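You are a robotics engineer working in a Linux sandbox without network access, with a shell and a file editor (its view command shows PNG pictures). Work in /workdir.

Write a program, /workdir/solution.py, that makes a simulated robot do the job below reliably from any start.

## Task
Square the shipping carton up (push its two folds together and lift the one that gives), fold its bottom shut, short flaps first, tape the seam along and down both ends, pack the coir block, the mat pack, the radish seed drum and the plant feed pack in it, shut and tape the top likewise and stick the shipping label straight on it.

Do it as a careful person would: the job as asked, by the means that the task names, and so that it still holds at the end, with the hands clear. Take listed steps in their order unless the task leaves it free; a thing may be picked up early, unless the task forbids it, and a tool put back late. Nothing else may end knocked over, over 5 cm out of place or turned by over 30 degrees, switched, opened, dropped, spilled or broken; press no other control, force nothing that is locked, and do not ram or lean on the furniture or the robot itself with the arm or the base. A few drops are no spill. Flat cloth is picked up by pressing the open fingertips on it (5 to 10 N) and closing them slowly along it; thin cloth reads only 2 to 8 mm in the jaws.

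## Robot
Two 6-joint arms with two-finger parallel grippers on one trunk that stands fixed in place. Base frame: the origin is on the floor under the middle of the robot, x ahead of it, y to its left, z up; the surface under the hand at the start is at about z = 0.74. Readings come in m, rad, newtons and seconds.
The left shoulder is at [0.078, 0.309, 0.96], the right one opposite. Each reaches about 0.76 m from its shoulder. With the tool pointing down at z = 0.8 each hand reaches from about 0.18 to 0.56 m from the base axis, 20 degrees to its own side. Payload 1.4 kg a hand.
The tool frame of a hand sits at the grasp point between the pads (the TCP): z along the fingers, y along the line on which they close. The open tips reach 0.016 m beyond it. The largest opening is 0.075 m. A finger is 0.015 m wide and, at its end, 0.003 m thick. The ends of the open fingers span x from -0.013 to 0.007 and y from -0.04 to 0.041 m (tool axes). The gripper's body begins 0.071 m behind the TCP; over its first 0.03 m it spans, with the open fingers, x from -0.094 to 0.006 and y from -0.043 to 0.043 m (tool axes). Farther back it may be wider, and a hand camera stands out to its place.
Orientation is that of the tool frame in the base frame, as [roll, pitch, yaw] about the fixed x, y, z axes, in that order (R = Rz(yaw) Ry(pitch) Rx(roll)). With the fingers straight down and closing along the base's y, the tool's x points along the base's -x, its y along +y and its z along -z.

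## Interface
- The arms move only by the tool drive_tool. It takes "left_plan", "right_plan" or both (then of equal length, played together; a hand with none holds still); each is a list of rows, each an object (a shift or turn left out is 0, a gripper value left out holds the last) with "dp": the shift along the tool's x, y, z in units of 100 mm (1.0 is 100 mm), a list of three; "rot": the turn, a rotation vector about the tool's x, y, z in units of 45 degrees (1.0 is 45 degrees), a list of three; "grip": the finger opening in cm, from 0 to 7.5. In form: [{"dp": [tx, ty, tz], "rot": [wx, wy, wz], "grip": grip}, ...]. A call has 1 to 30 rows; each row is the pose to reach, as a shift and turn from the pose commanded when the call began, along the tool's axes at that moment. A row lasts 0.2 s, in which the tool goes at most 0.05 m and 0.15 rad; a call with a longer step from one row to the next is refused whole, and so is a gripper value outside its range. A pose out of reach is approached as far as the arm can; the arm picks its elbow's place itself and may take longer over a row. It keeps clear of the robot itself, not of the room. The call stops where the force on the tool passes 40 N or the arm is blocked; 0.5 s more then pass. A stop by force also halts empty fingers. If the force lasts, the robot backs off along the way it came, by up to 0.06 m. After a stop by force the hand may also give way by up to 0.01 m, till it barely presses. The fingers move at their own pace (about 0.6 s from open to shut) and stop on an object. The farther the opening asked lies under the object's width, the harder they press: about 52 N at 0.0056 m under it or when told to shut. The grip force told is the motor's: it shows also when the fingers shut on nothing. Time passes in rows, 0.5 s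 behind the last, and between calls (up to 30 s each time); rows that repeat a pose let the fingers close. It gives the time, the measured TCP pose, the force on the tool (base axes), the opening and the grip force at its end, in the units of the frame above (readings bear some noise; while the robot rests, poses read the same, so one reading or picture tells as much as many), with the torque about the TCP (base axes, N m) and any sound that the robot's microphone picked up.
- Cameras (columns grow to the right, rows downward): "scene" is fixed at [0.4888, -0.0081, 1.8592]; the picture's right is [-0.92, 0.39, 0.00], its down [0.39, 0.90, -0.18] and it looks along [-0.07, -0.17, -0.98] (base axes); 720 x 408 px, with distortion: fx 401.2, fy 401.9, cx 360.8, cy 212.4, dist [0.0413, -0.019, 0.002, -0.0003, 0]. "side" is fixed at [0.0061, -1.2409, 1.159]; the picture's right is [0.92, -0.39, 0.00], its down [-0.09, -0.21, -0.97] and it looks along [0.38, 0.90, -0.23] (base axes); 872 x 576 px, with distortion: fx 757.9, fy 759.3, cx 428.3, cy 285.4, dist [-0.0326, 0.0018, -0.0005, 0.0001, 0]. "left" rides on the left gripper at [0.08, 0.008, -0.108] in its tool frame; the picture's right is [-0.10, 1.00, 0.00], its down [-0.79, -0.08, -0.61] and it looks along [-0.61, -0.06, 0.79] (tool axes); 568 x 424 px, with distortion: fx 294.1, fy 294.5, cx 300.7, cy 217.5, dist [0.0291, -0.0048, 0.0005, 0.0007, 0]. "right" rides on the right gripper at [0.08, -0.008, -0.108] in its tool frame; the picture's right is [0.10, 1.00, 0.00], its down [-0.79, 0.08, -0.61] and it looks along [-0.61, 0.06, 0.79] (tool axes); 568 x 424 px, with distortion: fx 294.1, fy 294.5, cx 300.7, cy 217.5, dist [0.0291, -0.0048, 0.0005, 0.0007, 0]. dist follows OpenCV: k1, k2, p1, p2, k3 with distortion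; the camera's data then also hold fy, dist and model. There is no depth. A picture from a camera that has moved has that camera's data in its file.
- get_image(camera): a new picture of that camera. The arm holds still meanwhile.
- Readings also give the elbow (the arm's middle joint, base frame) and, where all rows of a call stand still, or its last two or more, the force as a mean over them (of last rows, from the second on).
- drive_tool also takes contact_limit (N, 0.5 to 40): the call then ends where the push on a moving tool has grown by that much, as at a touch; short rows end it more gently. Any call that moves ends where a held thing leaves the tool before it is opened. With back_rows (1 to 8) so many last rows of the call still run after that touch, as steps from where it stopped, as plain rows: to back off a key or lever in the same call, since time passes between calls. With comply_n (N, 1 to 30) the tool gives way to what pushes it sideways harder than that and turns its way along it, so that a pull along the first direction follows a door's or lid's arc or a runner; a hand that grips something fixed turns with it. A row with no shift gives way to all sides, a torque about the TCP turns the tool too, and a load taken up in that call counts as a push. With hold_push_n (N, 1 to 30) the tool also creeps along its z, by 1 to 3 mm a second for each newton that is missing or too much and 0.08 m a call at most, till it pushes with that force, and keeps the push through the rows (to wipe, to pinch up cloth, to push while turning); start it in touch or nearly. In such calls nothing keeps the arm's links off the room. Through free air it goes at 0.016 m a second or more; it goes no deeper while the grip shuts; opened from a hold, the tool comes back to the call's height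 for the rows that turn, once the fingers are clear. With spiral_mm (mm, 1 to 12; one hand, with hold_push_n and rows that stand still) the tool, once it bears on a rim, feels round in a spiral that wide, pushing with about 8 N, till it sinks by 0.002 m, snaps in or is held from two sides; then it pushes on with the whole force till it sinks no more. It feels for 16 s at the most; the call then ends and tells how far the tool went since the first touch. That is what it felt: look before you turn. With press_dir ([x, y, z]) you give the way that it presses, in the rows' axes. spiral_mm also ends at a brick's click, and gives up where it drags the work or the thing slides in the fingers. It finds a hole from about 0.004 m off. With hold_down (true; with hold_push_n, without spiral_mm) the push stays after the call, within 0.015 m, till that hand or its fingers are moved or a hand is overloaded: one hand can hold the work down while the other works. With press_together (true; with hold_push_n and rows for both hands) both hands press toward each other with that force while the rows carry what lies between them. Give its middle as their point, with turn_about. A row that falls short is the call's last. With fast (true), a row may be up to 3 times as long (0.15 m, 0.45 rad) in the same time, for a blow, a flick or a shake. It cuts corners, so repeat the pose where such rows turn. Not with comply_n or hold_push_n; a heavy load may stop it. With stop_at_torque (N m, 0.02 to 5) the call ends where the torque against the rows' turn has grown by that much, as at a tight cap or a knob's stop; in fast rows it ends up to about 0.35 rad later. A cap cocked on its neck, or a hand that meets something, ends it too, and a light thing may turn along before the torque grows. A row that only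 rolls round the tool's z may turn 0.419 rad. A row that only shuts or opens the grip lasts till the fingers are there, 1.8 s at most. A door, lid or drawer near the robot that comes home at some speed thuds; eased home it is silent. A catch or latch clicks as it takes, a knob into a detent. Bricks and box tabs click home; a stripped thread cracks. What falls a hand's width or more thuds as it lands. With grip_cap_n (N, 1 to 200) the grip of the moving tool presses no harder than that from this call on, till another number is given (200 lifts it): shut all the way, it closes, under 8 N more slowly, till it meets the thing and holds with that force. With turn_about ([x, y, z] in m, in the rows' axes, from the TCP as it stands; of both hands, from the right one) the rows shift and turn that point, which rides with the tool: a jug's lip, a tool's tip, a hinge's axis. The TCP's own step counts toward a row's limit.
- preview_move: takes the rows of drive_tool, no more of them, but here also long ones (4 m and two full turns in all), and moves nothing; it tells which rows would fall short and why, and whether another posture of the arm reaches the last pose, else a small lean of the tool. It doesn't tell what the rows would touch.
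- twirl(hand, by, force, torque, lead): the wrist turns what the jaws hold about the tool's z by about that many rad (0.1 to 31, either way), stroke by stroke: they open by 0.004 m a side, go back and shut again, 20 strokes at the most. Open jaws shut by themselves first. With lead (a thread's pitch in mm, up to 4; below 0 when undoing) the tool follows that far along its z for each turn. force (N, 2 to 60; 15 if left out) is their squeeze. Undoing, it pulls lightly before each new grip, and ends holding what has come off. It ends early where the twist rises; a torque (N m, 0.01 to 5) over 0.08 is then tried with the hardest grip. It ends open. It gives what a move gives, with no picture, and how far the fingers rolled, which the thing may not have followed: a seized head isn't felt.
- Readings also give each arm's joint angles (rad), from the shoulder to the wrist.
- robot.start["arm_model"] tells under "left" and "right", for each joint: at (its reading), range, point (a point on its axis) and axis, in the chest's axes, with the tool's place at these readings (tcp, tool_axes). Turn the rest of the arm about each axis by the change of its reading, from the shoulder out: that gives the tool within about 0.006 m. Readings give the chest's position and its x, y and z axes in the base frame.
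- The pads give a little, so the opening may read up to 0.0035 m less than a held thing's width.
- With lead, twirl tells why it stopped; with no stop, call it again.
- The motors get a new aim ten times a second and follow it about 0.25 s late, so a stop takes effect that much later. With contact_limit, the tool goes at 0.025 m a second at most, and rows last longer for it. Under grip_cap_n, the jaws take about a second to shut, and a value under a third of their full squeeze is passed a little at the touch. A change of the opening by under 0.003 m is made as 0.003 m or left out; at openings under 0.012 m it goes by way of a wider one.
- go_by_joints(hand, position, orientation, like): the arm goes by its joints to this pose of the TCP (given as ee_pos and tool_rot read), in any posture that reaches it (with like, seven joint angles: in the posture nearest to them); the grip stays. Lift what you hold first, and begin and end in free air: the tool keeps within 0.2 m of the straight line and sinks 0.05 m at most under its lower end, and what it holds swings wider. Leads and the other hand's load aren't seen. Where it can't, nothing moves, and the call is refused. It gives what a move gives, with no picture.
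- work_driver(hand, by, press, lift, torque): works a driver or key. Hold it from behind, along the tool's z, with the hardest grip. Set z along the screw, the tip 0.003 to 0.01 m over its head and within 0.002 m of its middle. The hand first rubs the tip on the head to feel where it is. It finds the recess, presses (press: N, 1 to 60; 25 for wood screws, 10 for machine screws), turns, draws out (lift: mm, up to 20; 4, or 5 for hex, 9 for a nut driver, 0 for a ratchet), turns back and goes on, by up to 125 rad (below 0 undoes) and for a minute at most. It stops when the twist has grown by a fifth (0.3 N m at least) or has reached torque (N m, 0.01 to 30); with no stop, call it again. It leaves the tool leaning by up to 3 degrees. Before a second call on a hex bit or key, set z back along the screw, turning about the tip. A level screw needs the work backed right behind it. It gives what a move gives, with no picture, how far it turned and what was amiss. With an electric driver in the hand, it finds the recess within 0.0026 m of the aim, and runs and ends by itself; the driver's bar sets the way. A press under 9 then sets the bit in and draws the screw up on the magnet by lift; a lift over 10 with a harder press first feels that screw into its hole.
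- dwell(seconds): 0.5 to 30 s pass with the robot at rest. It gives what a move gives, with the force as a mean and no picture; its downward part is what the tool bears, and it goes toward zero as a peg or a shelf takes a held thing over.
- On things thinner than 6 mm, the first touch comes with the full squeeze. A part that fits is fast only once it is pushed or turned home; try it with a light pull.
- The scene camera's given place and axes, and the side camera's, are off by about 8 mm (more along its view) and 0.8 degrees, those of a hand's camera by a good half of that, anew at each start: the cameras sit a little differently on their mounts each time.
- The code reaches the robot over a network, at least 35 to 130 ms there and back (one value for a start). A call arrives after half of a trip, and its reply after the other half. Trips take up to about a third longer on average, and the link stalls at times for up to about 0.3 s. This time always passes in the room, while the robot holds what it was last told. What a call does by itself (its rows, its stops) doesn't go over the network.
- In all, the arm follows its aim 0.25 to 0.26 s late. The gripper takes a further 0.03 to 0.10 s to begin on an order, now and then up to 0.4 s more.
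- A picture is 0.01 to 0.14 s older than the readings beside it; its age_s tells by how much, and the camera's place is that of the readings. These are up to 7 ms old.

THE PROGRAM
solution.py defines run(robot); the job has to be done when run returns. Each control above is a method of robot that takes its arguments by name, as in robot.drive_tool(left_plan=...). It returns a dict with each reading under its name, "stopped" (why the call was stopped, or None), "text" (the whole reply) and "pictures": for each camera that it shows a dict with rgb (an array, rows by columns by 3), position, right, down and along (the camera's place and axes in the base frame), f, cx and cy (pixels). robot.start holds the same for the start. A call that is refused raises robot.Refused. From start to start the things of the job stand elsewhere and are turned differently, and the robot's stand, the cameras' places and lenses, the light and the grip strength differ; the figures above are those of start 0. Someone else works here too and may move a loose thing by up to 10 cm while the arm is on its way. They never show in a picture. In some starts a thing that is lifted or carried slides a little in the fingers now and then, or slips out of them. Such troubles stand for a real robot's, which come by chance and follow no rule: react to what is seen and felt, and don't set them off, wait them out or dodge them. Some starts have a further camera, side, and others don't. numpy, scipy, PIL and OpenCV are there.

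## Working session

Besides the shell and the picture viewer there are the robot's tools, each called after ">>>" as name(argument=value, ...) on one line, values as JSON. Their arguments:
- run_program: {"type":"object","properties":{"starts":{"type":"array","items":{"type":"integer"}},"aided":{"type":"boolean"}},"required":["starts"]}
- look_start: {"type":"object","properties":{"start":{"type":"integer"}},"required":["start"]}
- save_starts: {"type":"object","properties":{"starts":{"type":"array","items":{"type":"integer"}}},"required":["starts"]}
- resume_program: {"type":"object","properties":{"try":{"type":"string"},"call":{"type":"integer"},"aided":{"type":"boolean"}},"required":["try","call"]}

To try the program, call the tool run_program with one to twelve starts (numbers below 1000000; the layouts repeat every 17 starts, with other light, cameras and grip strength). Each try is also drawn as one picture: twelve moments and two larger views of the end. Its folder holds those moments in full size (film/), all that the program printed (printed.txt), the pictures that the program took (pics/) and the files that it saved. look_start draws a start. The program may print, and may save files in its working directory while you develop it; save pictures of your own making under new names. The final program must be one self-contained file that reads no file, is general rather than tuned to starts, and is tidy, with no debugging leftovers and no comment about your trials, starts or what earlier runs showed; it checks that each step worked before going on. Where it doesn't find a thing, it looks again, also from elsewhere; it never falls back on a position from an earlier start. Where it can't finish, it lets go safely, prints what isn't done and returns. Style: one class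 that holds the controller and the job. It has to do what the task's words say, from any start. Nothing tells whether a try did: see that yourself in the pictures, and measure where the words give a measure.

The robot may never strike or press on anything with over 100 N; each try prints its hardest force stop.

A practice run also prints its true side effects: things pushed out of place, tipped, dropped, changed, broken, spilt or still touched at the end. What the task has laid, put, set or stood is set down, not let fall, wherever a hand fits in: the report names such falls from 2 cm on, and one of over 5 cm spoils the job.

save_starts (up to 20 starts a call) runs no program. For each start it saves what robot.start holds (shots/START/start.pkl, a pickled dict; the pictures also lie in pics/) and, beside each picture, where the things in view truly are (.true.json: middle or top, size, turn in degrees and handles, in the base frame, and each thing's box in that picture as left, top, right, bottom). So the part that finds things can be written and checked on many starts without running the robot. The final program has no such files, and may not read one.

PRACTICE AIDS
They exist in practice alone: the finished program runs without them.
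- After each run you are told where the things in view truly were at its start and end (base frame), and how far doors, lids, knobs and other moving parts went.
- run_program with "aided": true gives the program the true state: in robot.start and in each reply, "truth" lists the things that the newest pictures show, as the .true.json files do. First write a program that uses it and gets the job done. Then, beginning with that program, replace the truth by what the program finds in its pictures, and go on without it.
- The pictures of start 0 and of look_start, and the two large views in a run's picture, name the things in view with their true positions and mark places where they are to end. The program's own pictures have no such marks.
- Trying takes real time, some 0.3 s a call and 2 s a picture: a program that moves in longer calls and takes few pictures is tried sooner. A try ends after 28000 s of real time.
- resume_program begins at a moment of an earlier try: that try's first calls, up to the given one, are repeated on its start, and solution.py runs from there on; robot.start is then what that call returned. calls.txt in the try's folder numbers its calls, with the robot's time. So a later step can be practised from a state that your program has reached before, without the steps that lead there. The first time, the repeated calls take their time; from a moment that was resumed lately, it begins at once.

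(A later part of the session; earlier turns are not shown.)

```bash
cd /workdir && ./S; ./tl $(ls -d runs/* | tail -1)/log.txt
```

```text
>> taping the bottom
   confirm 0.91/207 at 427,-29,868 y-22 w89 85,92,52,53 1,0,3,0 err 0,1,-2 max 2
   check roller [0.0, -0.005, 0.003] 2.1135166
   check tape True 38
   carton 0.82/447 at 424,-26,871 y-20 w90 90,90,90,90 0,1,1,2 err -1,3,1 max 3
   =340
>> turning the carton over
   confirm 0.71/301 at 425,-26,870 y-20 w89 90,90,90,90 0,1,0,-1 err -1,3,0 max 3
   guesses [0.69, 0.25, 0.69, 0.16]
   carton 0.69/490 at 412,-27,852 y-47 w89 90,90,90,90 2,0,0,1 err -2,2,-1 max 4
   =360
>> turning the carton over
   confirm 0.73/298 at 415,-25,851 y-47 w89 90,90,90,90 2,0,-2,3 err 1,4,-2 max 6
   guesses [0.48, 0.68, 0.48, 0.68]
   carton 0.68/489 at 417,-24,852 y-45 w89 90,90,90,90 1,0,-1,1 err -1,2,-1 max 4
   =380
>> turning the carton over
   confirm 0.61/286 at 419,-21,851 y-44 w89 90,90,90,90 1,0,-3,4 err 1,5,-2 max 7
   carton 0.76/518 at 411,-24,796 y159 w89 90,90,90,90 0,2,0,1 err -1,2,0 max 4
   =400
>> standing the carton top up at -90 degrees
   confirm 0.75/139 at 412,-25,794 y159 w89 90,90,90,90 0,2,0,0 err -1,1,-2 max 2
   carton 0.85/501 at 427,-28,795 y91 w89 90,90,90,90 0,4,0,2 err 0,3,-1 max 4
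   =418
>> packing the mat pack
   carton 0.86/500 at 427,-28,794 y91 w89 90,90,90,90 0,5,-2,2 err 1,4,-2 max 4
   =439
EXC SystemError('stop') work_on:1945 mark:2032
real 373 cpu 32 clock 782.1
h[-006,001,007] h[-008,001,-001] L[113,001,-039] [117,001,-028] [12,001,-011] h[-004,0,-002] L[109,0,01] h[001,-003,-01] L[09,001,01] [06,-001,013] [05,-001,014] [041,001,014] [004,-0,014] [-022,-0,014] [-049,-001,014] [-073,0,014] [-084,-001,014] [-095,-001,014] h[006,-003,-008] L[-108,-003,007] h[008,-003,-002] L[-11,-0,-002] [-113,-006,-025] [-117,-005,-042] SNAP
```

```bash
cd /workdir && d=$(ls -d runs/063*); awk '/>> turning/{f++} f>=1&&f<=3' $d/log.txt | grep -v "   spot" | cut -c1-160 | head -64; ls $d/pics | grep side.png | paste -sd' '
```

```text
>> turning the carton over
turn [55] [15] [10] 0.882 0.387
 341 625s L 463,85,873 e1,0,-1 r1 F-9,0,3 g0
 342 630s R 377,-139,863 e-6,0,-7 r2 F2,-2,3 g60
   confirm 0.71/301 at 425,-26,870 y-20 w89 90,90,90,90 0,1,0,-1 err -1,3,0 max 3
 348 634s L 463,84,877 e0,-1,2 r1 F6,3,-2 g0 R 384,-138,877 e2,0,8 r2 F-1,-2,-3 g60
 349 636s L 452,63,873 e-2,1,-1 r1 F9,11,-4 g0 R 390,-113,877 e-1,2,7 r2 F-9,-16,6 g60
      box b:90,90,90,90 t:0,0,0,1 w88 [0.404, -0.103, 0.87] y-20 t90
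 350 641s L 460,55,858 e0,-1,4 r1 F2,9,3 g0 R 384,-116,853 e-2,0,4 r2 F-3,-10,5 g60
      box b:90,90,90,90 t:0,0,0,0 w88 [0.384, -0.1, 0.853] y78 t89
 351 642s L 460,59,854 e0,3,-1 r1 F-4,0,4 g0 R 384,-118,853 e-2,-1,3 r1 F0,-2,4 g60
      box b:90,90,90,90 t:0,0,0,0 w88 [0.385, -0.1, 0.852] y68 t89
 352 644s L 472,79,855 e2,1,1 r0 F-11,-4,3 g0 R 374,-140,848 e-2,0,-1 r1 F4,3,-6 g60
 353 648s R 342,-143,1001 e0,0,-3 r1 F-8,-2,-4 g0
 354 652s L 354,127,1019 e-2,0,0 r1 F8,0,2 g0
   guesses [0.69, 0.25, 0.69, 0.16]
   carton 0.69/490 at 412,-27,852 y-47 w89 90,90,90,90 2,0,0,1 err -2,2,-1 max 4
== 360 turning the carton over
   park False [0.377, -0.54, 0.771] 41.804 0.074 0.367 0.052
>> turning the carton over
turn [55] [20] [30] 2.885 1.525
 361 661s L 459,80,855 e2,-2,-1 r1 F-9,0,2 g0
 362 665s R 360,-137,849 e-3,0,-4 r1 F1,-2,6 g61
   confirm 0.73/298 at 415,-25,851 y-47 w89 90,90,90,90 2,0,-2,3 err 1,4,-2 max 6
 368 669s L 457,82,856 e0,0,0 r0 F7,0,-3 g0 R 367,-136,862 e4,0,9 r2 F-1,1,-6 g61
 369 671s L 446,60,853 e-1,0,-4 r1 F11,13,-3 g0 R 371,-112,859 e-2,1,6 r2 F-12,-18,10 g61
      box b:90,90,90,90 t:0,0,0,0 w88 [0.388, -0.104, 0.852] y67 t89
 370 676s L 460,61,797 e1,5,1 r1 F-8,9,4 g0 R 404,-118,826 e15,-1,31 r8 F-10,-6,9 g61
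      box b:89,89,90,90 t:0,1,0,0 w89 [0.402, -0.102, 0.852] y75 t89
 371 678s L 465,63,798 e6,6,1 r2 F-10,2,4 g0 R 395,-117,807 e6,0,12 r2 F0,-2,4 g61
      box b:89,89,90,90 t:0,1,0,0 w89 [0.392, -0.098, 0.852] y70 t89
 372 679s L 471,80,798 e1,1,1 r0 F-12,-4,3 g0 R 380,-140,795 e0,0,1 r1 F-7,4,3 g61
      box b:89,89,90,90 t:0,1,0,0 w89 [0.392, -0.099, 0.852] y70 t89
 373 682s R 356,-182,958 e0,0,0 r1 F0,0,-4 g0
 374 685s L 341,127,974 e-1,-1,1 r1 F6,-1,2 g0
   guesses [0.48, 0.68, 0.48, 0.68]
   carton 0.68/489 at 417,-24,852 y-45 w89 90,90,90,90 1,0,-1,1 err -1,2,-1 max 4
== 380 turning the carton over
   park False [0.377, -0.54, 0.771] 41.804 0.074 0.367 0.052
>> turning the carton over
turn [60] [15] [30] 2.794 1.525
 381 694s L 456,87,854 e-1,0,-2 r1 F-10,-1,2 g0
 382 698s R 368,-137,846 e-5,-1,-7 r2 F2,-2,3 g60
   confirm 0.61/286 at 419,-21,851 y-44 w89 90,90,90,90 1,0,-3,4 err 1,5,-2 max 7
 388 702s L 459,88,856 e2,1,0 r0 F-7,0,2 g0 R 376,-135,859 e3,0,6 r1 F-1,-2,-4 g60
 389 703s L 446,63,854 e-2,0,-2 r1 F13,13,-4 g0 R 382,-112,859 e0,0,7 r2 F-10,-16,8 g60
      box b:89,89,90,90 t:0,1,0,0 w89 [0.396, -0.102, 0.852] y69 t89
 390 709s L 459,58,799 e-1,1,2 r1 F-6,9,4 g0 R 397,-118,803 e7,-1,9 r3 F-11,-4,5 g60
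      box b:89,89,90,90 t:0,1,0,0 w89 [0.391, -0.101, 0.797] y161 t90
 391 710s L 463,59,798 e4,3,2 r2 F-4,2,3 g0 R 392,-118,801 e2,-1,7 r2 F-4,-2,5 g60
      box b:89,89,90,90 t:0,1,0,0 w89 [0.388, -0.099, 0.796] y160 t90
 392 712s L 472,81,798 e2,2,2 r1 F-11,-3,3 g0 R 380,-140,794 e0,0,0 r1 F-6,5,3 g60
 393 714s R 354,-181,958 e-2,0,1 r0 F-2,-1,-4 g0
 394 717s L 340,126,975 e-2,-1,1 r1 F7,0,1 g0
   carton 0.76/518 at 411,-24,796 y159 w89 90,90,90,90 0,2,0,1 err -1,2,0 max 4
== 400 turning the carton over
   park False [0.377, -0.54, 0.771] 41.804 0.074 0.367 0.052
>> standing the carton top up at -90 degrees
 401 726s R 312,-394,1037 e-2,0,5 r1 F4,-1,4 g0
 402 729s L 384,-99,955 e-2,-3,-1 r1 F-6,10,-4 g40
   confirm 0.75/139 at 412,-25,794 y159 w89 90,90,90,90 0,2,0,0 err -1,1,-2 max 2
 406 732s L 383,-96,902 e-2,0,-4 r0 F0,-2,3 g40
 407 733s L 384,-97,902 e-2,0,-4 r0 F0,0,3 g3
 408 737s L 350,-30,903 e2,2,-2 r1 F-7,6,-2 g3
320_side.png 389_side.png 409_side.png 429_side.png 449_side.png 467_side.png 488_side.png 489_side.png
```

```bash
cd /workdir && cat > b.py <<'EOF'
from off import *
F=[f for f in views('063*') if 334<int(f.split('view')[1][:4])<361 or 412<int(f.split('view')[1][:4])<419]
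V=[load(f)[1] for f in F]; V=[v for v in V if v.camera!='scene']; print([f[-16:] for f in F])
mont([V[k].rgb for k in (0,1,4,5,6,7)],3,520)
EOF
python3 b.py
```

```text
['view0336_left.pk', 'iew0338_right.pk', 'iew0339_scene.pk', 'view0344_left.pk', 'iew0346_right.pk', 'iew0347_scene.pk', 'view0356_left.pk', 'iew0358_right.pk', 'iew0359_scene.pk', 'view0414_left.pk', 'iew0416_right.pk', 'iew0417_scene.pk']
```

View /workdir/v/a.png

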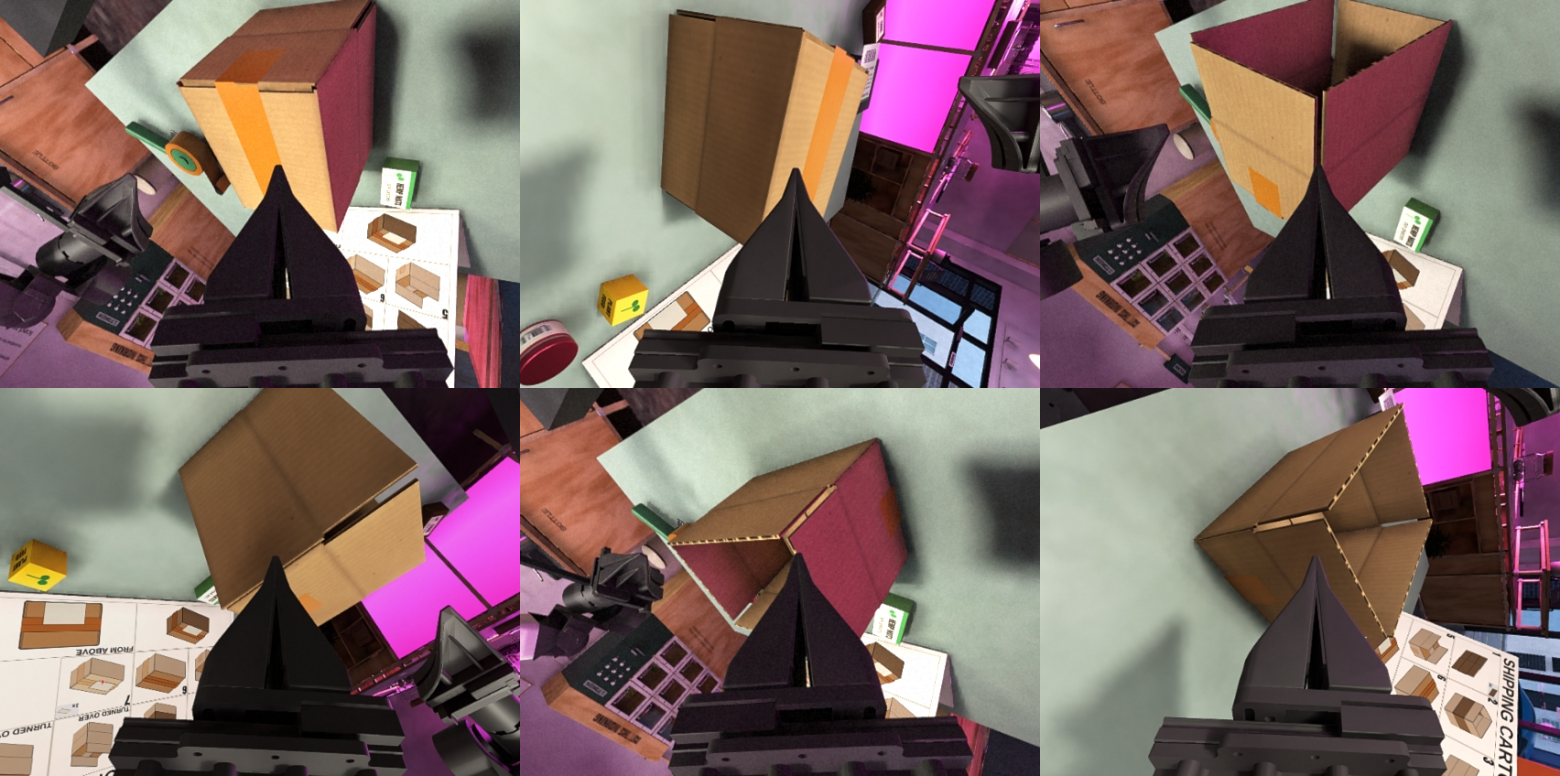

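```bash
cd /workdir && cat > a.py <<'EOF'
from ed import *
put('roller_miss','''    def roller_miss(self, at, trust=0.004):
        """How far the pressing roller is from a point of its track. It rests on the card, so a miss in that way is an error of the readings."""
        point, _, inward, _ = tape_track(at)
        self.roller_error = self.roller_error + np.clip((point - self.roller()) @ inward, -trust, trust) * inward
        miss = point - self.roller()
        if abs(miss @ inward) > 0.015:
            raise Trouble("the roller has left its track")
        return miss - (miss @ inward) * inward
''')
sub('''        self.move(0.04, right=[self.gun_at(point + 0.004 * inward, lean), self.gun_at(point, lean, force * inward)])
        log('   landed', self.roller())
''','''        self.move(0.04, right=self.gun_at(point + 0.012 * inward, lean, 1.8 * inward))
        log('   landed', self.roller())
        if abs(inward).max() > 0.99:
            self.roller_miss(at, 0.008)
            self.move(0.04, right=self.gun_at(point, lean, 4.5 * inward))
            log('   landed', self.roller())
''')
sub('def land_roller(self, start, at, force):','def land_roller(self, start, at):')
sub('''(-0.174, -0.167, 5)
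        self.roll_tape(-0.167,''','''(-0.178, -0.173)
        self.roll_tape(-0.173,''')
sub('-0.114, 2.5)','-0.114)'); sub('-0.093, 5)','-0.093)'); sub('0.117, 2.5)','0.117)'); sub('0.141, 5)','0.141)')
sub('0.155, 0.168)','0.155, 0.173)'); sub('tape_track(0.168)','tape_track(0.173)')
sub('(0.14, 0, -0.048)','(0.14, 0, -0.052)')
sub('''        self.roller_error = self.roller_error + np.clip(''','''        self.roller_error = self.roller_error + (not self.rehearsal) * np.clip(''')
EOF
python3 a.py; ./rs 063 439; ./mk - st.py; (cat src/[0-8]*.py dev.py > /tmp/d.py; SOL=/tmp/d.py OMP_NUM_THREADS=1 ./dry.py 32 >/tmp/o1 2>&1 &) 
```

```text
/workdir/runs/063_start5 call 439
```

>>> resume_program(try="063_start5", call=439, aided=true)

```text
start 5: the program ran to its end; ended at 935 s after 98 calls; force stops 0; side effects: none; picture: runs/064_start5/film.png
truly, at the start (base frame, m): shipping carton middle [0.406, 0.003, 0.746], turned -92.0 degrees; coir block middle [0.597, 0.152, 0.76], turned 82.0 degrees; shipping carton inside top [0.361, 0.005, 0.822], turned -92.0 degrees; mat pack middle [0.628, 0.032, 0.758], turned -19.0 degrees; radish seed drum middle [0.606, -0.323, 0.766], turned 131.0 degrees; plant feed pack middle [0.614, -0.239, 0.765], turned -28.0 degrees; shipping label middle [0.417, 0.313, 0.819], turned -92.0 degrees; green tape gun middle [0.447, -0.461, 0.773], turned 2.0 degrees; shipping carton left bottom flap middle [0.322, 0.037, 0.752], turned to 0.0 degrees (shut 90.0, open 0.0); shipping carton front bottom flap middle [0.317, 0.007, 0.746], turned to 0.0 degrees (shut 90.0, open 0.0); shipping carton left wall middle [0.407, 0.033, 0.752], turned to 2.0 degrees (shut 90.0, open 0.0); label feeder middle [0.443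, 0.312, 0.781], turned -92.0 degrees; shipping carton left top flap middle [0.492, 0.03, 0.752], turned to 0.0 degrees (shut 90.0, open 0.0); shipping carton back bottom flap middle [0.311, -0.143, 0.755], turned to 0.0 degrees (shut 90.0, open 0.0); shipping carton front top flap middle [0.494, 0.0, 0.746], turned to 0.0 degrees (shut 90.0, open 0.0); shipping carton back wall middle [0.4, -0.147, 0.755], turned to 178.0 degrees (shut 90.0, open 0.0)
truly, at the end (base frame, m): shipping carton middle [0.349, -0.035, 0.796], turned 92.0 degrees; coir block middle [0.34, 0.44, 0.76], turned 28.0 degrees; shipping carton inside top [0.426, -0.033, 0.752], turned 92.0 degrees; mat pack middle [0.337, 0.171, 0.758], turned 19.0 degrees; radish seed drum middle [0.606, -0.323, 0.766], turned 131.0 degrees; plant feed pack middle [0.614, -0.239, 0.765], turned -28.0 degrees; shipping label middle [0.417, 0.313, 0.819], turned -92.0 degrees; label feeder middle [0.443, 0.312, 0.781], turned -92.0 degrees; green tape gun middle [0.438, -0.467, 0.773], turned 42.0 degrees
truly, parts that move: shipping carton left bottom flap turns from 90 (shut) to 0 (open) degrees: 0 at the start, 0 to 90.9 on the way, 89.9 at the end; shipping carton front bottom flap turns from 90 (shut) to 0 (open) degrees: 0 at the start, 0 to 90.4 on the way, 90.2 at the end; shipping carton left wall turns from 90 (shut) to 0 (open) degrees: 2 at the start, 2 to 89.8 on the way, 89 at the end; shipping carton left top flap turns from 90 (shut) to 0 (open) degrees: 0 at the start, 0 to 0.1 on the way, 0.1 at the end; shipping carton back bottom flap turns from 90 (shut) to 0 (open) degrees: 0 at the start, 0 to 90.3 on the way, 90.2 at the end; shipping carton front top flap turns from 90 (shut)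 to 0 (open) degrees: 0 at the start, -0.6 to 0.7 on the way, 0.2 at the end; shipping carton back wall turns from 90 (shut) to 0 (open) degrees: 178 at the start, 90.2 to 178 on the way, 91 at the end; shipping carton right bottom flap turns from 90 (shut) to 0 (open) degrees: 87.3 at the start, 87.3 to 90.8 on the way, 89.9 at the end
While packing the mat pack: the mat pack is not where it was.
While packing the mat pack: the mat pack is not where it was.
While packing the mat pack: the mat pack is not where it was.
While packing the mat pack: the mat pack is not where it was.
```

```bash
cd /workdir && ./S; ./tl $(ls -d runs/* | tail -1)/log.txt
```

```text
>> packing the mat pack
TROUBLE the mat pack is not where it was pack:1714 pick:1618 confirm:1180
   carton 0.84/505 at 425,-29,796 y91 w89 90,90,90,90 1,5,-2,1 err 0,3,0 max 4
   =463
>> packing the mat pack
TROUBLE the mat pack is not where it was pack:1714 pick:1618 confirm:1180
   carton 0.84/506 at 425,-30,796 y91 w89 90,90,90,90 1,4,0,1 err -1,3,0 max 3
   =487
>> packing the mat pack
TROUBLE the mat pack is not where it was pack:1714 pick:1618 confirm:1180
   carton 0.81/525 at 425,-30,795 y91 w90 90,90,90,90 1,3,0,1 err -1,2,-1 max 4
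   =511
>> packing the mat pack
TROUBLE the mat pack is not where it was pack:1714 pick:1618 confirm:1180
   carton 0.84/501 at 425,-30,795 y91 w90 90,90,90,90 1,4,0,1 err -1,3,-1 max 4
   =535
EXC Trouble('packing the mat pack does not work') work_on:1941
real 130 cpu 13 clock 934.1
```

```bash
cd /workdir && d=$(ls -d runs/064*); grep -v "box b" $d/log.txt | head -30 | cut -c1-150; cat > b.py <<'EOF'
from off import *
F=views('064*')[:2]; I=[]
for f in F:
    s,v=load(f); t=s.things['mat pack']; others=[b for k,x in s.things.items() if k!='mat pack' for b in solid(x)]
    im=masked(v); 
    for (c,P),col in zip(LOOKS['mat pack'],((255,0,0),(0,0,255),(255,255,0))): dots(im,project(v,t.p+P@t.R.T),col)
    I+=[im,masked(without(v,others))]
mont(I[:3],3,560)
EOF
python3 b.py
```

```text
   park False [0.377, -0.54, 0.771] 41.804 0.074 0.367 0.052
>> packing the mat pack
   slot [90.0, 0.0, 5.0, -12.0, 0.028, 0.013]
   slot [90.0, 0.0, 0.0, -12.0, 0.015, 0.013]
   pack left 11.387 [11.4, -0.003, 0.31, 0.02]
 440 790s R 313,-394,1036 e-1,0,4 r1 F4,0,4 g0
 441 793s L 312,168,831 e-4,1,-1 r1 F0,1,3 g75
   spot mat  0.60/0.9 NO err -21,-29,-2 89
TROUBLE the mat pack is not where it was pack:1714 pick:1618 confirm:1180
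 445 795s L 311,168,830 e-3,0,-1 r0 F0,2,2 g75 R 312,-394,1038 e-1,-1,2 r0 F3,1,2 g0
 446 796s L 311,168,830 e-3,0,-1 r0 F-1,2,2 g75
 447 798s L 314,169,872 e0,1,1 r0 F0,0,-5 g75
 448 799s L 313,169,872 e-1,0,0 r0 F1,1,-5 g75 R 311,-395,1040 e-1,-1,2 r1 F4,0,2 g0
 449 800s R 311,-395,1040 e-1,-1,2 r1 F3,0,2 g15
 450 802s R 313,-396,1072 e1,-1,-6 r1 F-4,4,-6 g15
 451 803s R 311,-394,1034 e-3,0,2 r0 F4,-4,4 g15
 452 805s L 323,387,1013 e0,-2,1 r1 F1,-1,-5 g75
 453 808s L 347,126,968 e0,-2,-2 r2 F-7,1,-2 g0
 454 811s R 328,-173,976 e-3,-1,-3 r1 F-6,0,-4 g0
   carton 0.84/505 at 425,-29,796 y91 w89 90,90,90,90 1,5,-2,1 err 0,3,0 max 4
   spot gun 0.56/0.3 NO err 1,4,-2 -3
   spot gun 0.56/0.3 NO err 1,5,-2 -4
   spot coir 0.63/0.5 NO err 1,-2,-2 4
   spot coir 0.70/1.0 err 2,-1,-2 2
   spot mat  0.82/1.0 err 3,2,-2 -0
   spot radi 0.61/0.5 NO err 10,-8,-2 0
   spot radi 0.74/0.7 err 17,-2,-2 0
   spot plan 0.92/1.0 err -2,2,-2 1
 460 819s L 153,550,1018 e-1,4,4 r2 F2,4,4 g0
 461 823s R 116,-574,1032 e0,1,2 r1 F2,-4,4 g0
```

View /workdir/v/a.png

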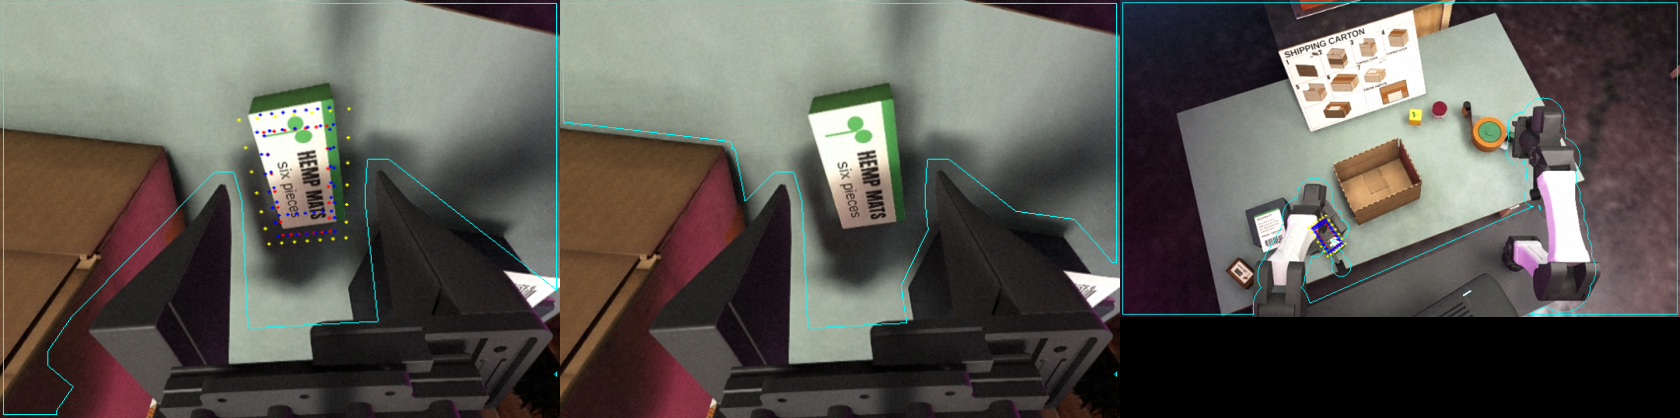

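```bash
cd /workdir && cat >> src/25_looks.py <<'EOF'


def trace(view, good):
    """The pose near a known one at which the silhouette of one of the goods is sharpest; shadows are soft and do not mislead it."""
    boxes = solid(good)
    if "drum" in good.kind:
        boxes = [Box(boxes[0].centre, boxes[0].half * (0.98, 0.26, 1), rot(Z, angle)) for angle in range(0, 180, 30)]
    which, local, normal = outline(view, boxes, 0.004)
    points, best = spots(boxes, which, local) - good.p, ZERO
    for step, count in ((vec(0.0015, 0.0015, 3), (14, 14, 4)), (vec(0.0004, 0.0004, 0.6), (4, 4, 4))):
        moves = best + step * np.column_stack(grid(*[range(-n, n + 1) for n in count]))
        pixels = project(view, (good.p + moves * (1, 1, 0))[:, None] + points @ rot(Z, -moves[:, 2]))
        outer, inner = (sample(view.tints, pixels + side * normal) for side in (1.5, -1.5))
        shown = sample(view.open, pixels + 3 * normal)
        score = (np.tanh(norm(outer - inner) ** 2 / 0.025) * shown).sum(1) / np.maximum(shown.sum(1), 0.6 * len(points))
        best = moves[score.argmax()]
    return changed(good, p=good.p + best * (1, 1, 0), R=rot(Z, best[2]) @ good.R, score=score.max())
EOF
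cat > b.py <<'EOF'
from off import *
for f in sum([views(r+'*',c) for r in sys.argv[1:] for c in ('left','right')],[]):
    v,st=pickle.loads(zlib.decompress(open(f,'rb').read()))
    for k in GOODS:
        if k in st['things'] and norm(v.p-st['things'][k].p)<0.24 and unit(st['things'][k].p-v.p)@v.R[:,2]>0.85:
            s,v=load(f); s.__class__=Dev; s.robot=Record(T=s.T); t0=time.time(); g=s.things[k]
            r=trace(v,g); print(f[5:8],f[-16:],s.tell_spot(k,changed(r,seen=1),1),'shifted',[round(float(trace(v,changed(g,p=g.p+g.R@d)).score),2) for d in (.03*X,-.04*X,.03*Y,-.06*Y)],round(time.time()-t0,1))
EOF
python3 b.py 045 046 059 063 064
```

```text
059 view0083_left.pk coir 1.00/1.0 err 1,-1,-2 -1 shifted [0.73, 0.62, 0.7, 0.37] 0.4
059 view0125_left.pk mat  0.95/1.0 err 8,4,-2 -1 shifted [0.65, 0.67, 0.51, 0.55] 0.3
063 view0421_left.pk mat  0.93/1.0 err 9,1,-2 -1 shifted [0.62, 0.71, 0.7, 0.54] 0.3
064 view0443_left.pk mat  1.00/1.0 err 3,3,-2 -0 shifted [1.0, 0.66, 0.66, 0.5] 0.3
064 view0467_left.pk mat  1.00/1.0 err 4,3,-2 -1 shifted [0.65, 0.65, 0.6, 0.5] 0.3
064 view0491_left.pk mat  1.00/1.0 err 2,2,-2 -1 shifted [0.77, 0.56, 0.58, 0.57] 0.3
064 view0515_left.pk mat  1.00/1.0 err 2,2,-2 -1 shifted [0.69, 0.63, 0.62, 0.52] 0.3
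```

```bash
cd /workdir && ls && wc -l src/*.py
```

```text
L
S
__pycache__
a.py
all21
b.py
base.py
c.py
col.py
ctl.py
det.py
dev.py
dry.py
drycls.py
ed.py
feas.py
j1.py
j2.py
j3.py
j4.py
j5.py
last
lib.py
mk
mont.py
new.py
off.py
old
pics
rs
runs
scenes.pk
shots
show
solution.py
src
st.py
st_gun.py
st_t1.py
start0
stop.py
tl
v
viz.py
   218 src/00_geometry.py
    85 src/10_shapes.py
   117 src/20_vision.py
   135 src/25_looks.py
   346 src/30_control.py
   123 src/40_look.py
   176 src/50_find.py
   241 src/60_carton.py
   159 src/70_tape.py
   139 src/75_goods.py
    66 src/78_label.py
   161 src/80_job.py
  1966 total
```

```bash
cd /workdir && cat src/50_find.py
```

```text
    # ------------------------------------------------------------ finding the things

    def spot(self, name, views, reach=None, leeway=0.0):
        """Looks for a thing in pictures, anywhere or within reach of where it last was, and notes where it is."""
        known = self.things.get(name)
        others = [box for other, thing in self.things.items() if other != name for box in solid(thing)
                  if name == "table" or name != "carton" and getattr(thing, "angle", 90) > 5]

        def allowed(p):
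            on_table = self.inside_table(p) > -0.02 if self.table and name not in ("table", "leaflet") else p[:, 0] > 0
            return on_table & (norm(p - known.p) < reach) if reach else on_table

        def masked(view):
            """Leaves the other things out, except where this one stood in front of them."""
            mask = bare = without(view, others).open
            if reach:
                points = np.vstack([lattice(part, 3) for part in solid(known)])
                in_front = [box for box in others if behind(view.p, points, [box]).any()]
                mask = np.maximum(bare, without(view, in_front).open - without(view, solid(known)).open)
            return changed(view, open=mask, bare=bare)

        found = search(list(map(masked, views)), LOOKS[name], self.table_z + {"gun": 0.029, "carton": 0.006}.get(name, 0),
                       allowed, range(-60, 61, 8) if name in ("table", "leaflet") else range(0, 360, 15))
        sure = found.score > SURE[name] and found.seen > (0.2 if name in ("table", "leaflet") else 0.7)
        log('   spot', self.tell_spot(name, found, sure))
        if sure and name == "table":
            self.table = found
        elif sure and not (leeway and norm(found.p - known.p) < leeway):
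            self.things[name] = Record(kind=name, p=found.p, R=found.R, **({"angle": 2, "flaps": {}} if name == "carton" else {}))
        return sure

    def spot_best(self, name, *sets, **options):
        return any(self.spot(name, views, **options) for views in sets)

    def hunt(self, name):
        """Looks for a thing from above, and then all over the table with the hands' cameras."""
        self.stow(*SIDE)
        views = [self.look("scene")]
        if self.spot(name, views):
            return
        guess = self.things[name].p if name in self.things else vec(0.4, {"gun": -0.5, "feeder": 0.4}.get(name, 0), self.table_z)
        points = [(hand, vec(*arm_foot(hand)[:2], self.table_z) + far * rot(Z, side * azimuth)[:, 0])
                  for (hand, side), (far, azimuth) in product(SIDE.items(), ((0.4, -40), (0.55, -20), (0.3, 0), (0.5, 15), (0.42, 40), (0.38, 70)))]
        for hand, point in sorted(points, key=lambda item: norm(item[1] - guess)):
            with suppress(Trouble):
                self.stow(OTHER[hand])
                self.aim_camera(hand, point, point - arm_foot(hand) - 0.5 * Z, 0.38)
                views.append(self.look(hand))
                if self.spot(name, views[-1:]) or self.mounts[hand].any() and self.spot(name, views):
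                    return
        raise Trouble(f"the {name} is nowhere to be seen")

    def survey(self):
        """Finds everything on the table, and calibrates arms and cameras on the flat carton."""
        self.stow(*SIDE)
        views = [self.first_view, self.look("scene")]
        for name in LOOKS:
            self.spot(name, views)
        if "carton" not in self.things:
            self.hunt("carton")
        for hand in SIDE:
            for way in self.survey_poses(hand, 12):
                with suppress(Trouble):
                    self.travel(**{hand: way})
                    views.append(self.look(hand))
            self.stow(hand)
        for _ in range(2):
            self.orient_flat_carton(views)
            fit = self.calibrate(views)
        log('   calibrated', fit)
        if fit < 0.6:
            raise Trouble("the pictures of the flat carton do not agree")
        missing = [name for name in LOOKS if name != "carton" and not self.spot_best(name, views[:2], views)]
        for name in missing:
            self.things.pop(name, None)
            self.hunt(name)

    def orient_flat_carton(self, views):
        """The slit between the upper flaps lies off the middle, away from the fold that gives."""
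        carton = self.things["carton"]
        slits = vec(*product(np.linspace(0.02, 0.04, 21), (-0.11, -0.09, -0.07, 0.07, 0.09, 0.11), (0.005,))).reshape(21, 6, 3)
        depth = np.zeros(2)
        for view, k in product(views, (0, 1)):
            pixels = project(view, carton.p + slits @ (carton.R @ rot(Z, 180 * k)).T)
            if sample(view.open, pixels).all() and (view.camera == "scene" or self.mounts[view.camera].any()):
                light = sample(view.tints[..., 0], pixels).mean(1)
                depth[k] += np.median(light) - light.min()
        log('   slit', depth)
        self.things["carton"] = changed(carton, R=carton.R @ rot(Z, 180 * (depth[0] > depth[1])))

    def fit_carton(self, views, guess, reaches):
        """Fits the carton's place, squareness and loose flaps to its outline. Its score is the share of the outline that shows."""
        loose = [(wall, end) for wall in WALLS for end in (-1, 1) if end not in self.taped and guess.angle > 5]
        spread = np.r_[0.03, 0.03, 0.002, 15, 0.5 if self.taped or guess.angle < 5 else 15, [6] * len(loose)]
        others = [box for name, thing in self.things.items() if name != "carton" for box in solid(thing)]

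        def model(x):
            carton = changed(guess, R=rot(Z, x[3]) @ guess.R, angle=guess.angle + x[4])
            low = min(plate.centre @ carton.R[2] - np.abs(carton.R[2] @ plate.axes) @ plate.half
                      for key, plate in carton_plates(carton).items() if key in WALLS or key in loose and abs(carton.R[2, 1]) > 0.5)
            carton.p = vec(*guess.p[:2], self.table_z - low + CARD * (bool(self.taped) and carton.R[2, 1] > 0.5)) + x[:3]
            carton.flaps = guess.flaps | {key: guess.flaps.get(key, 0) + turn for key, turn in zip(loose, x[5:])}
            return carton, placed(carton_plates(carton).values(), carton.p, carton.R)

        def misses(x):
            boxes = model(x)[1]
            return np.concatenate([((project(view, spots(boxes, which, local)) - found) * normal).sum(1)
                                   for view, which, local, found, normal in matches])

        x = np.zeros(len(spread))
        for reach in reaches:
            boxes, matches, count = model(x)[1], [], 1
            for view in views:
                which, local, normal = outline(view, boxes)
                points = spots(boxes, which, local)
                pixels = project(view, points)
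                offset, fall = find_steps(view, pixels, normal, reach if view.camera in SIDE else max(reach / 2.5, 3))
                shown = ~behind(view.p, points, others) & (sample(view.open, pixels + vec(-5, 0, 5)[:, None, None] * normal).min(0) > 0.5)
                good, count = shown & (fall > 0.18), count + shown.sum()
                matches.append((view, which[good], local[good], (pixels + offset[:, None] * normal)[good], normal[good]))
            x = improve(misses, x, spread, reach / 4, 0.15)
        return changed(model(x)[0], score=np.sum(np.abs(misses(x)) < 2) / count, count=count)

    def find_carton(self, views, before):
        """Finds the carton as the last step should have left it or, failing that, as it may be instead."""
        expected, reaches = self.things["carton"], (24, 14, 8, 5, 3)

        def anywhere(guess):
            points = np.vstack([lattice(plate._replace(half=plate.half * (0.93, 0.93, 0)), 3)[::3] for plate in carton_plates(guess).values()])
            found = search(views, [("card", points @ guess.R.T)], guess.p[2], lambda p: norm(p - guess.p) < 0.2, range(-60, 61, 10))
            return self.fit_carton(views, changed(guess, p=found.p, R=found.R @ guess.R) if found.score else guess, reaches)

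        best = self.fit_carton(views, expected, reaches)
        if best.score < 0.75:
            guesses = [expected, before]
            if abs(expected.R[2, 2]) > 0.5:
                guesses += [changed(expected, angle=angle, p=vec(*expected.p[:2], self.table_z + CARD + WIDTH / 2 * sin(angle))) for angle in (20, 40, 60)]
            fits = [best, self.fit_carton(views, before, reaches), *map(anywhere, guesses)]
            log('   guesses', [round(fit.score, 2) for fit in fits])
            best = max(fits, key=lambda fit: fit.score + 0.03 * (fit is fits[0]))
        log('   carton', self.tell_carton(best))
        if best.score < 0.45:
            raise Trouble("the carton is not to be made out")
        self.things["carton"] = best

    def watch(self, hand):
        self.aim_camera(hand, self.things["carton"].p, vec(0.4, -0.65 * SIDE[hand], -0.65), 0.36)

    def observe(self, before):
        """Looks at the carton from both sides and from above, and finds the loose things anew."""
        for hand in sorted(SIDE, key=lambda hand: self.aim(hand).p[2]):
            self.watch(hand)
        views = [self.look(camera) for camera in self.mounts]
        self.find_carton(views, before)
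        for name in ("gun", *GOODS):
            if name in self.things:
                self.spot_best(name, views[-1:], views, reach=0.16, leeway=0.025)

    def confirm(self, name, *hands):
        """Just before hands meet a thing, looks whether it is still there."""
        known = self.things[name]
        if self.rehearsal:
            return known
        views = [self.look(camera) for camera in (*hands, "scene")]
        if name == "carton":
            found = self.fit_carton(views, known, (10, 5, 3))
            log('   confirm', self.tell_carton(found))
            if found.count > 40 and (found.score < 0.35 or norm(found.p - known.p) > 0.01):
                raise Trouble("the carton has moved")
        elif not self.spot(name, views, 0.16):
            self.missed = name
            raise Trouble(f"the {name} is not where it was")
        elif norm(self.things[name].p - known.p) > 0.02:
            raise Trouble(f"the {name} has moved")
        return self.things[name]
```

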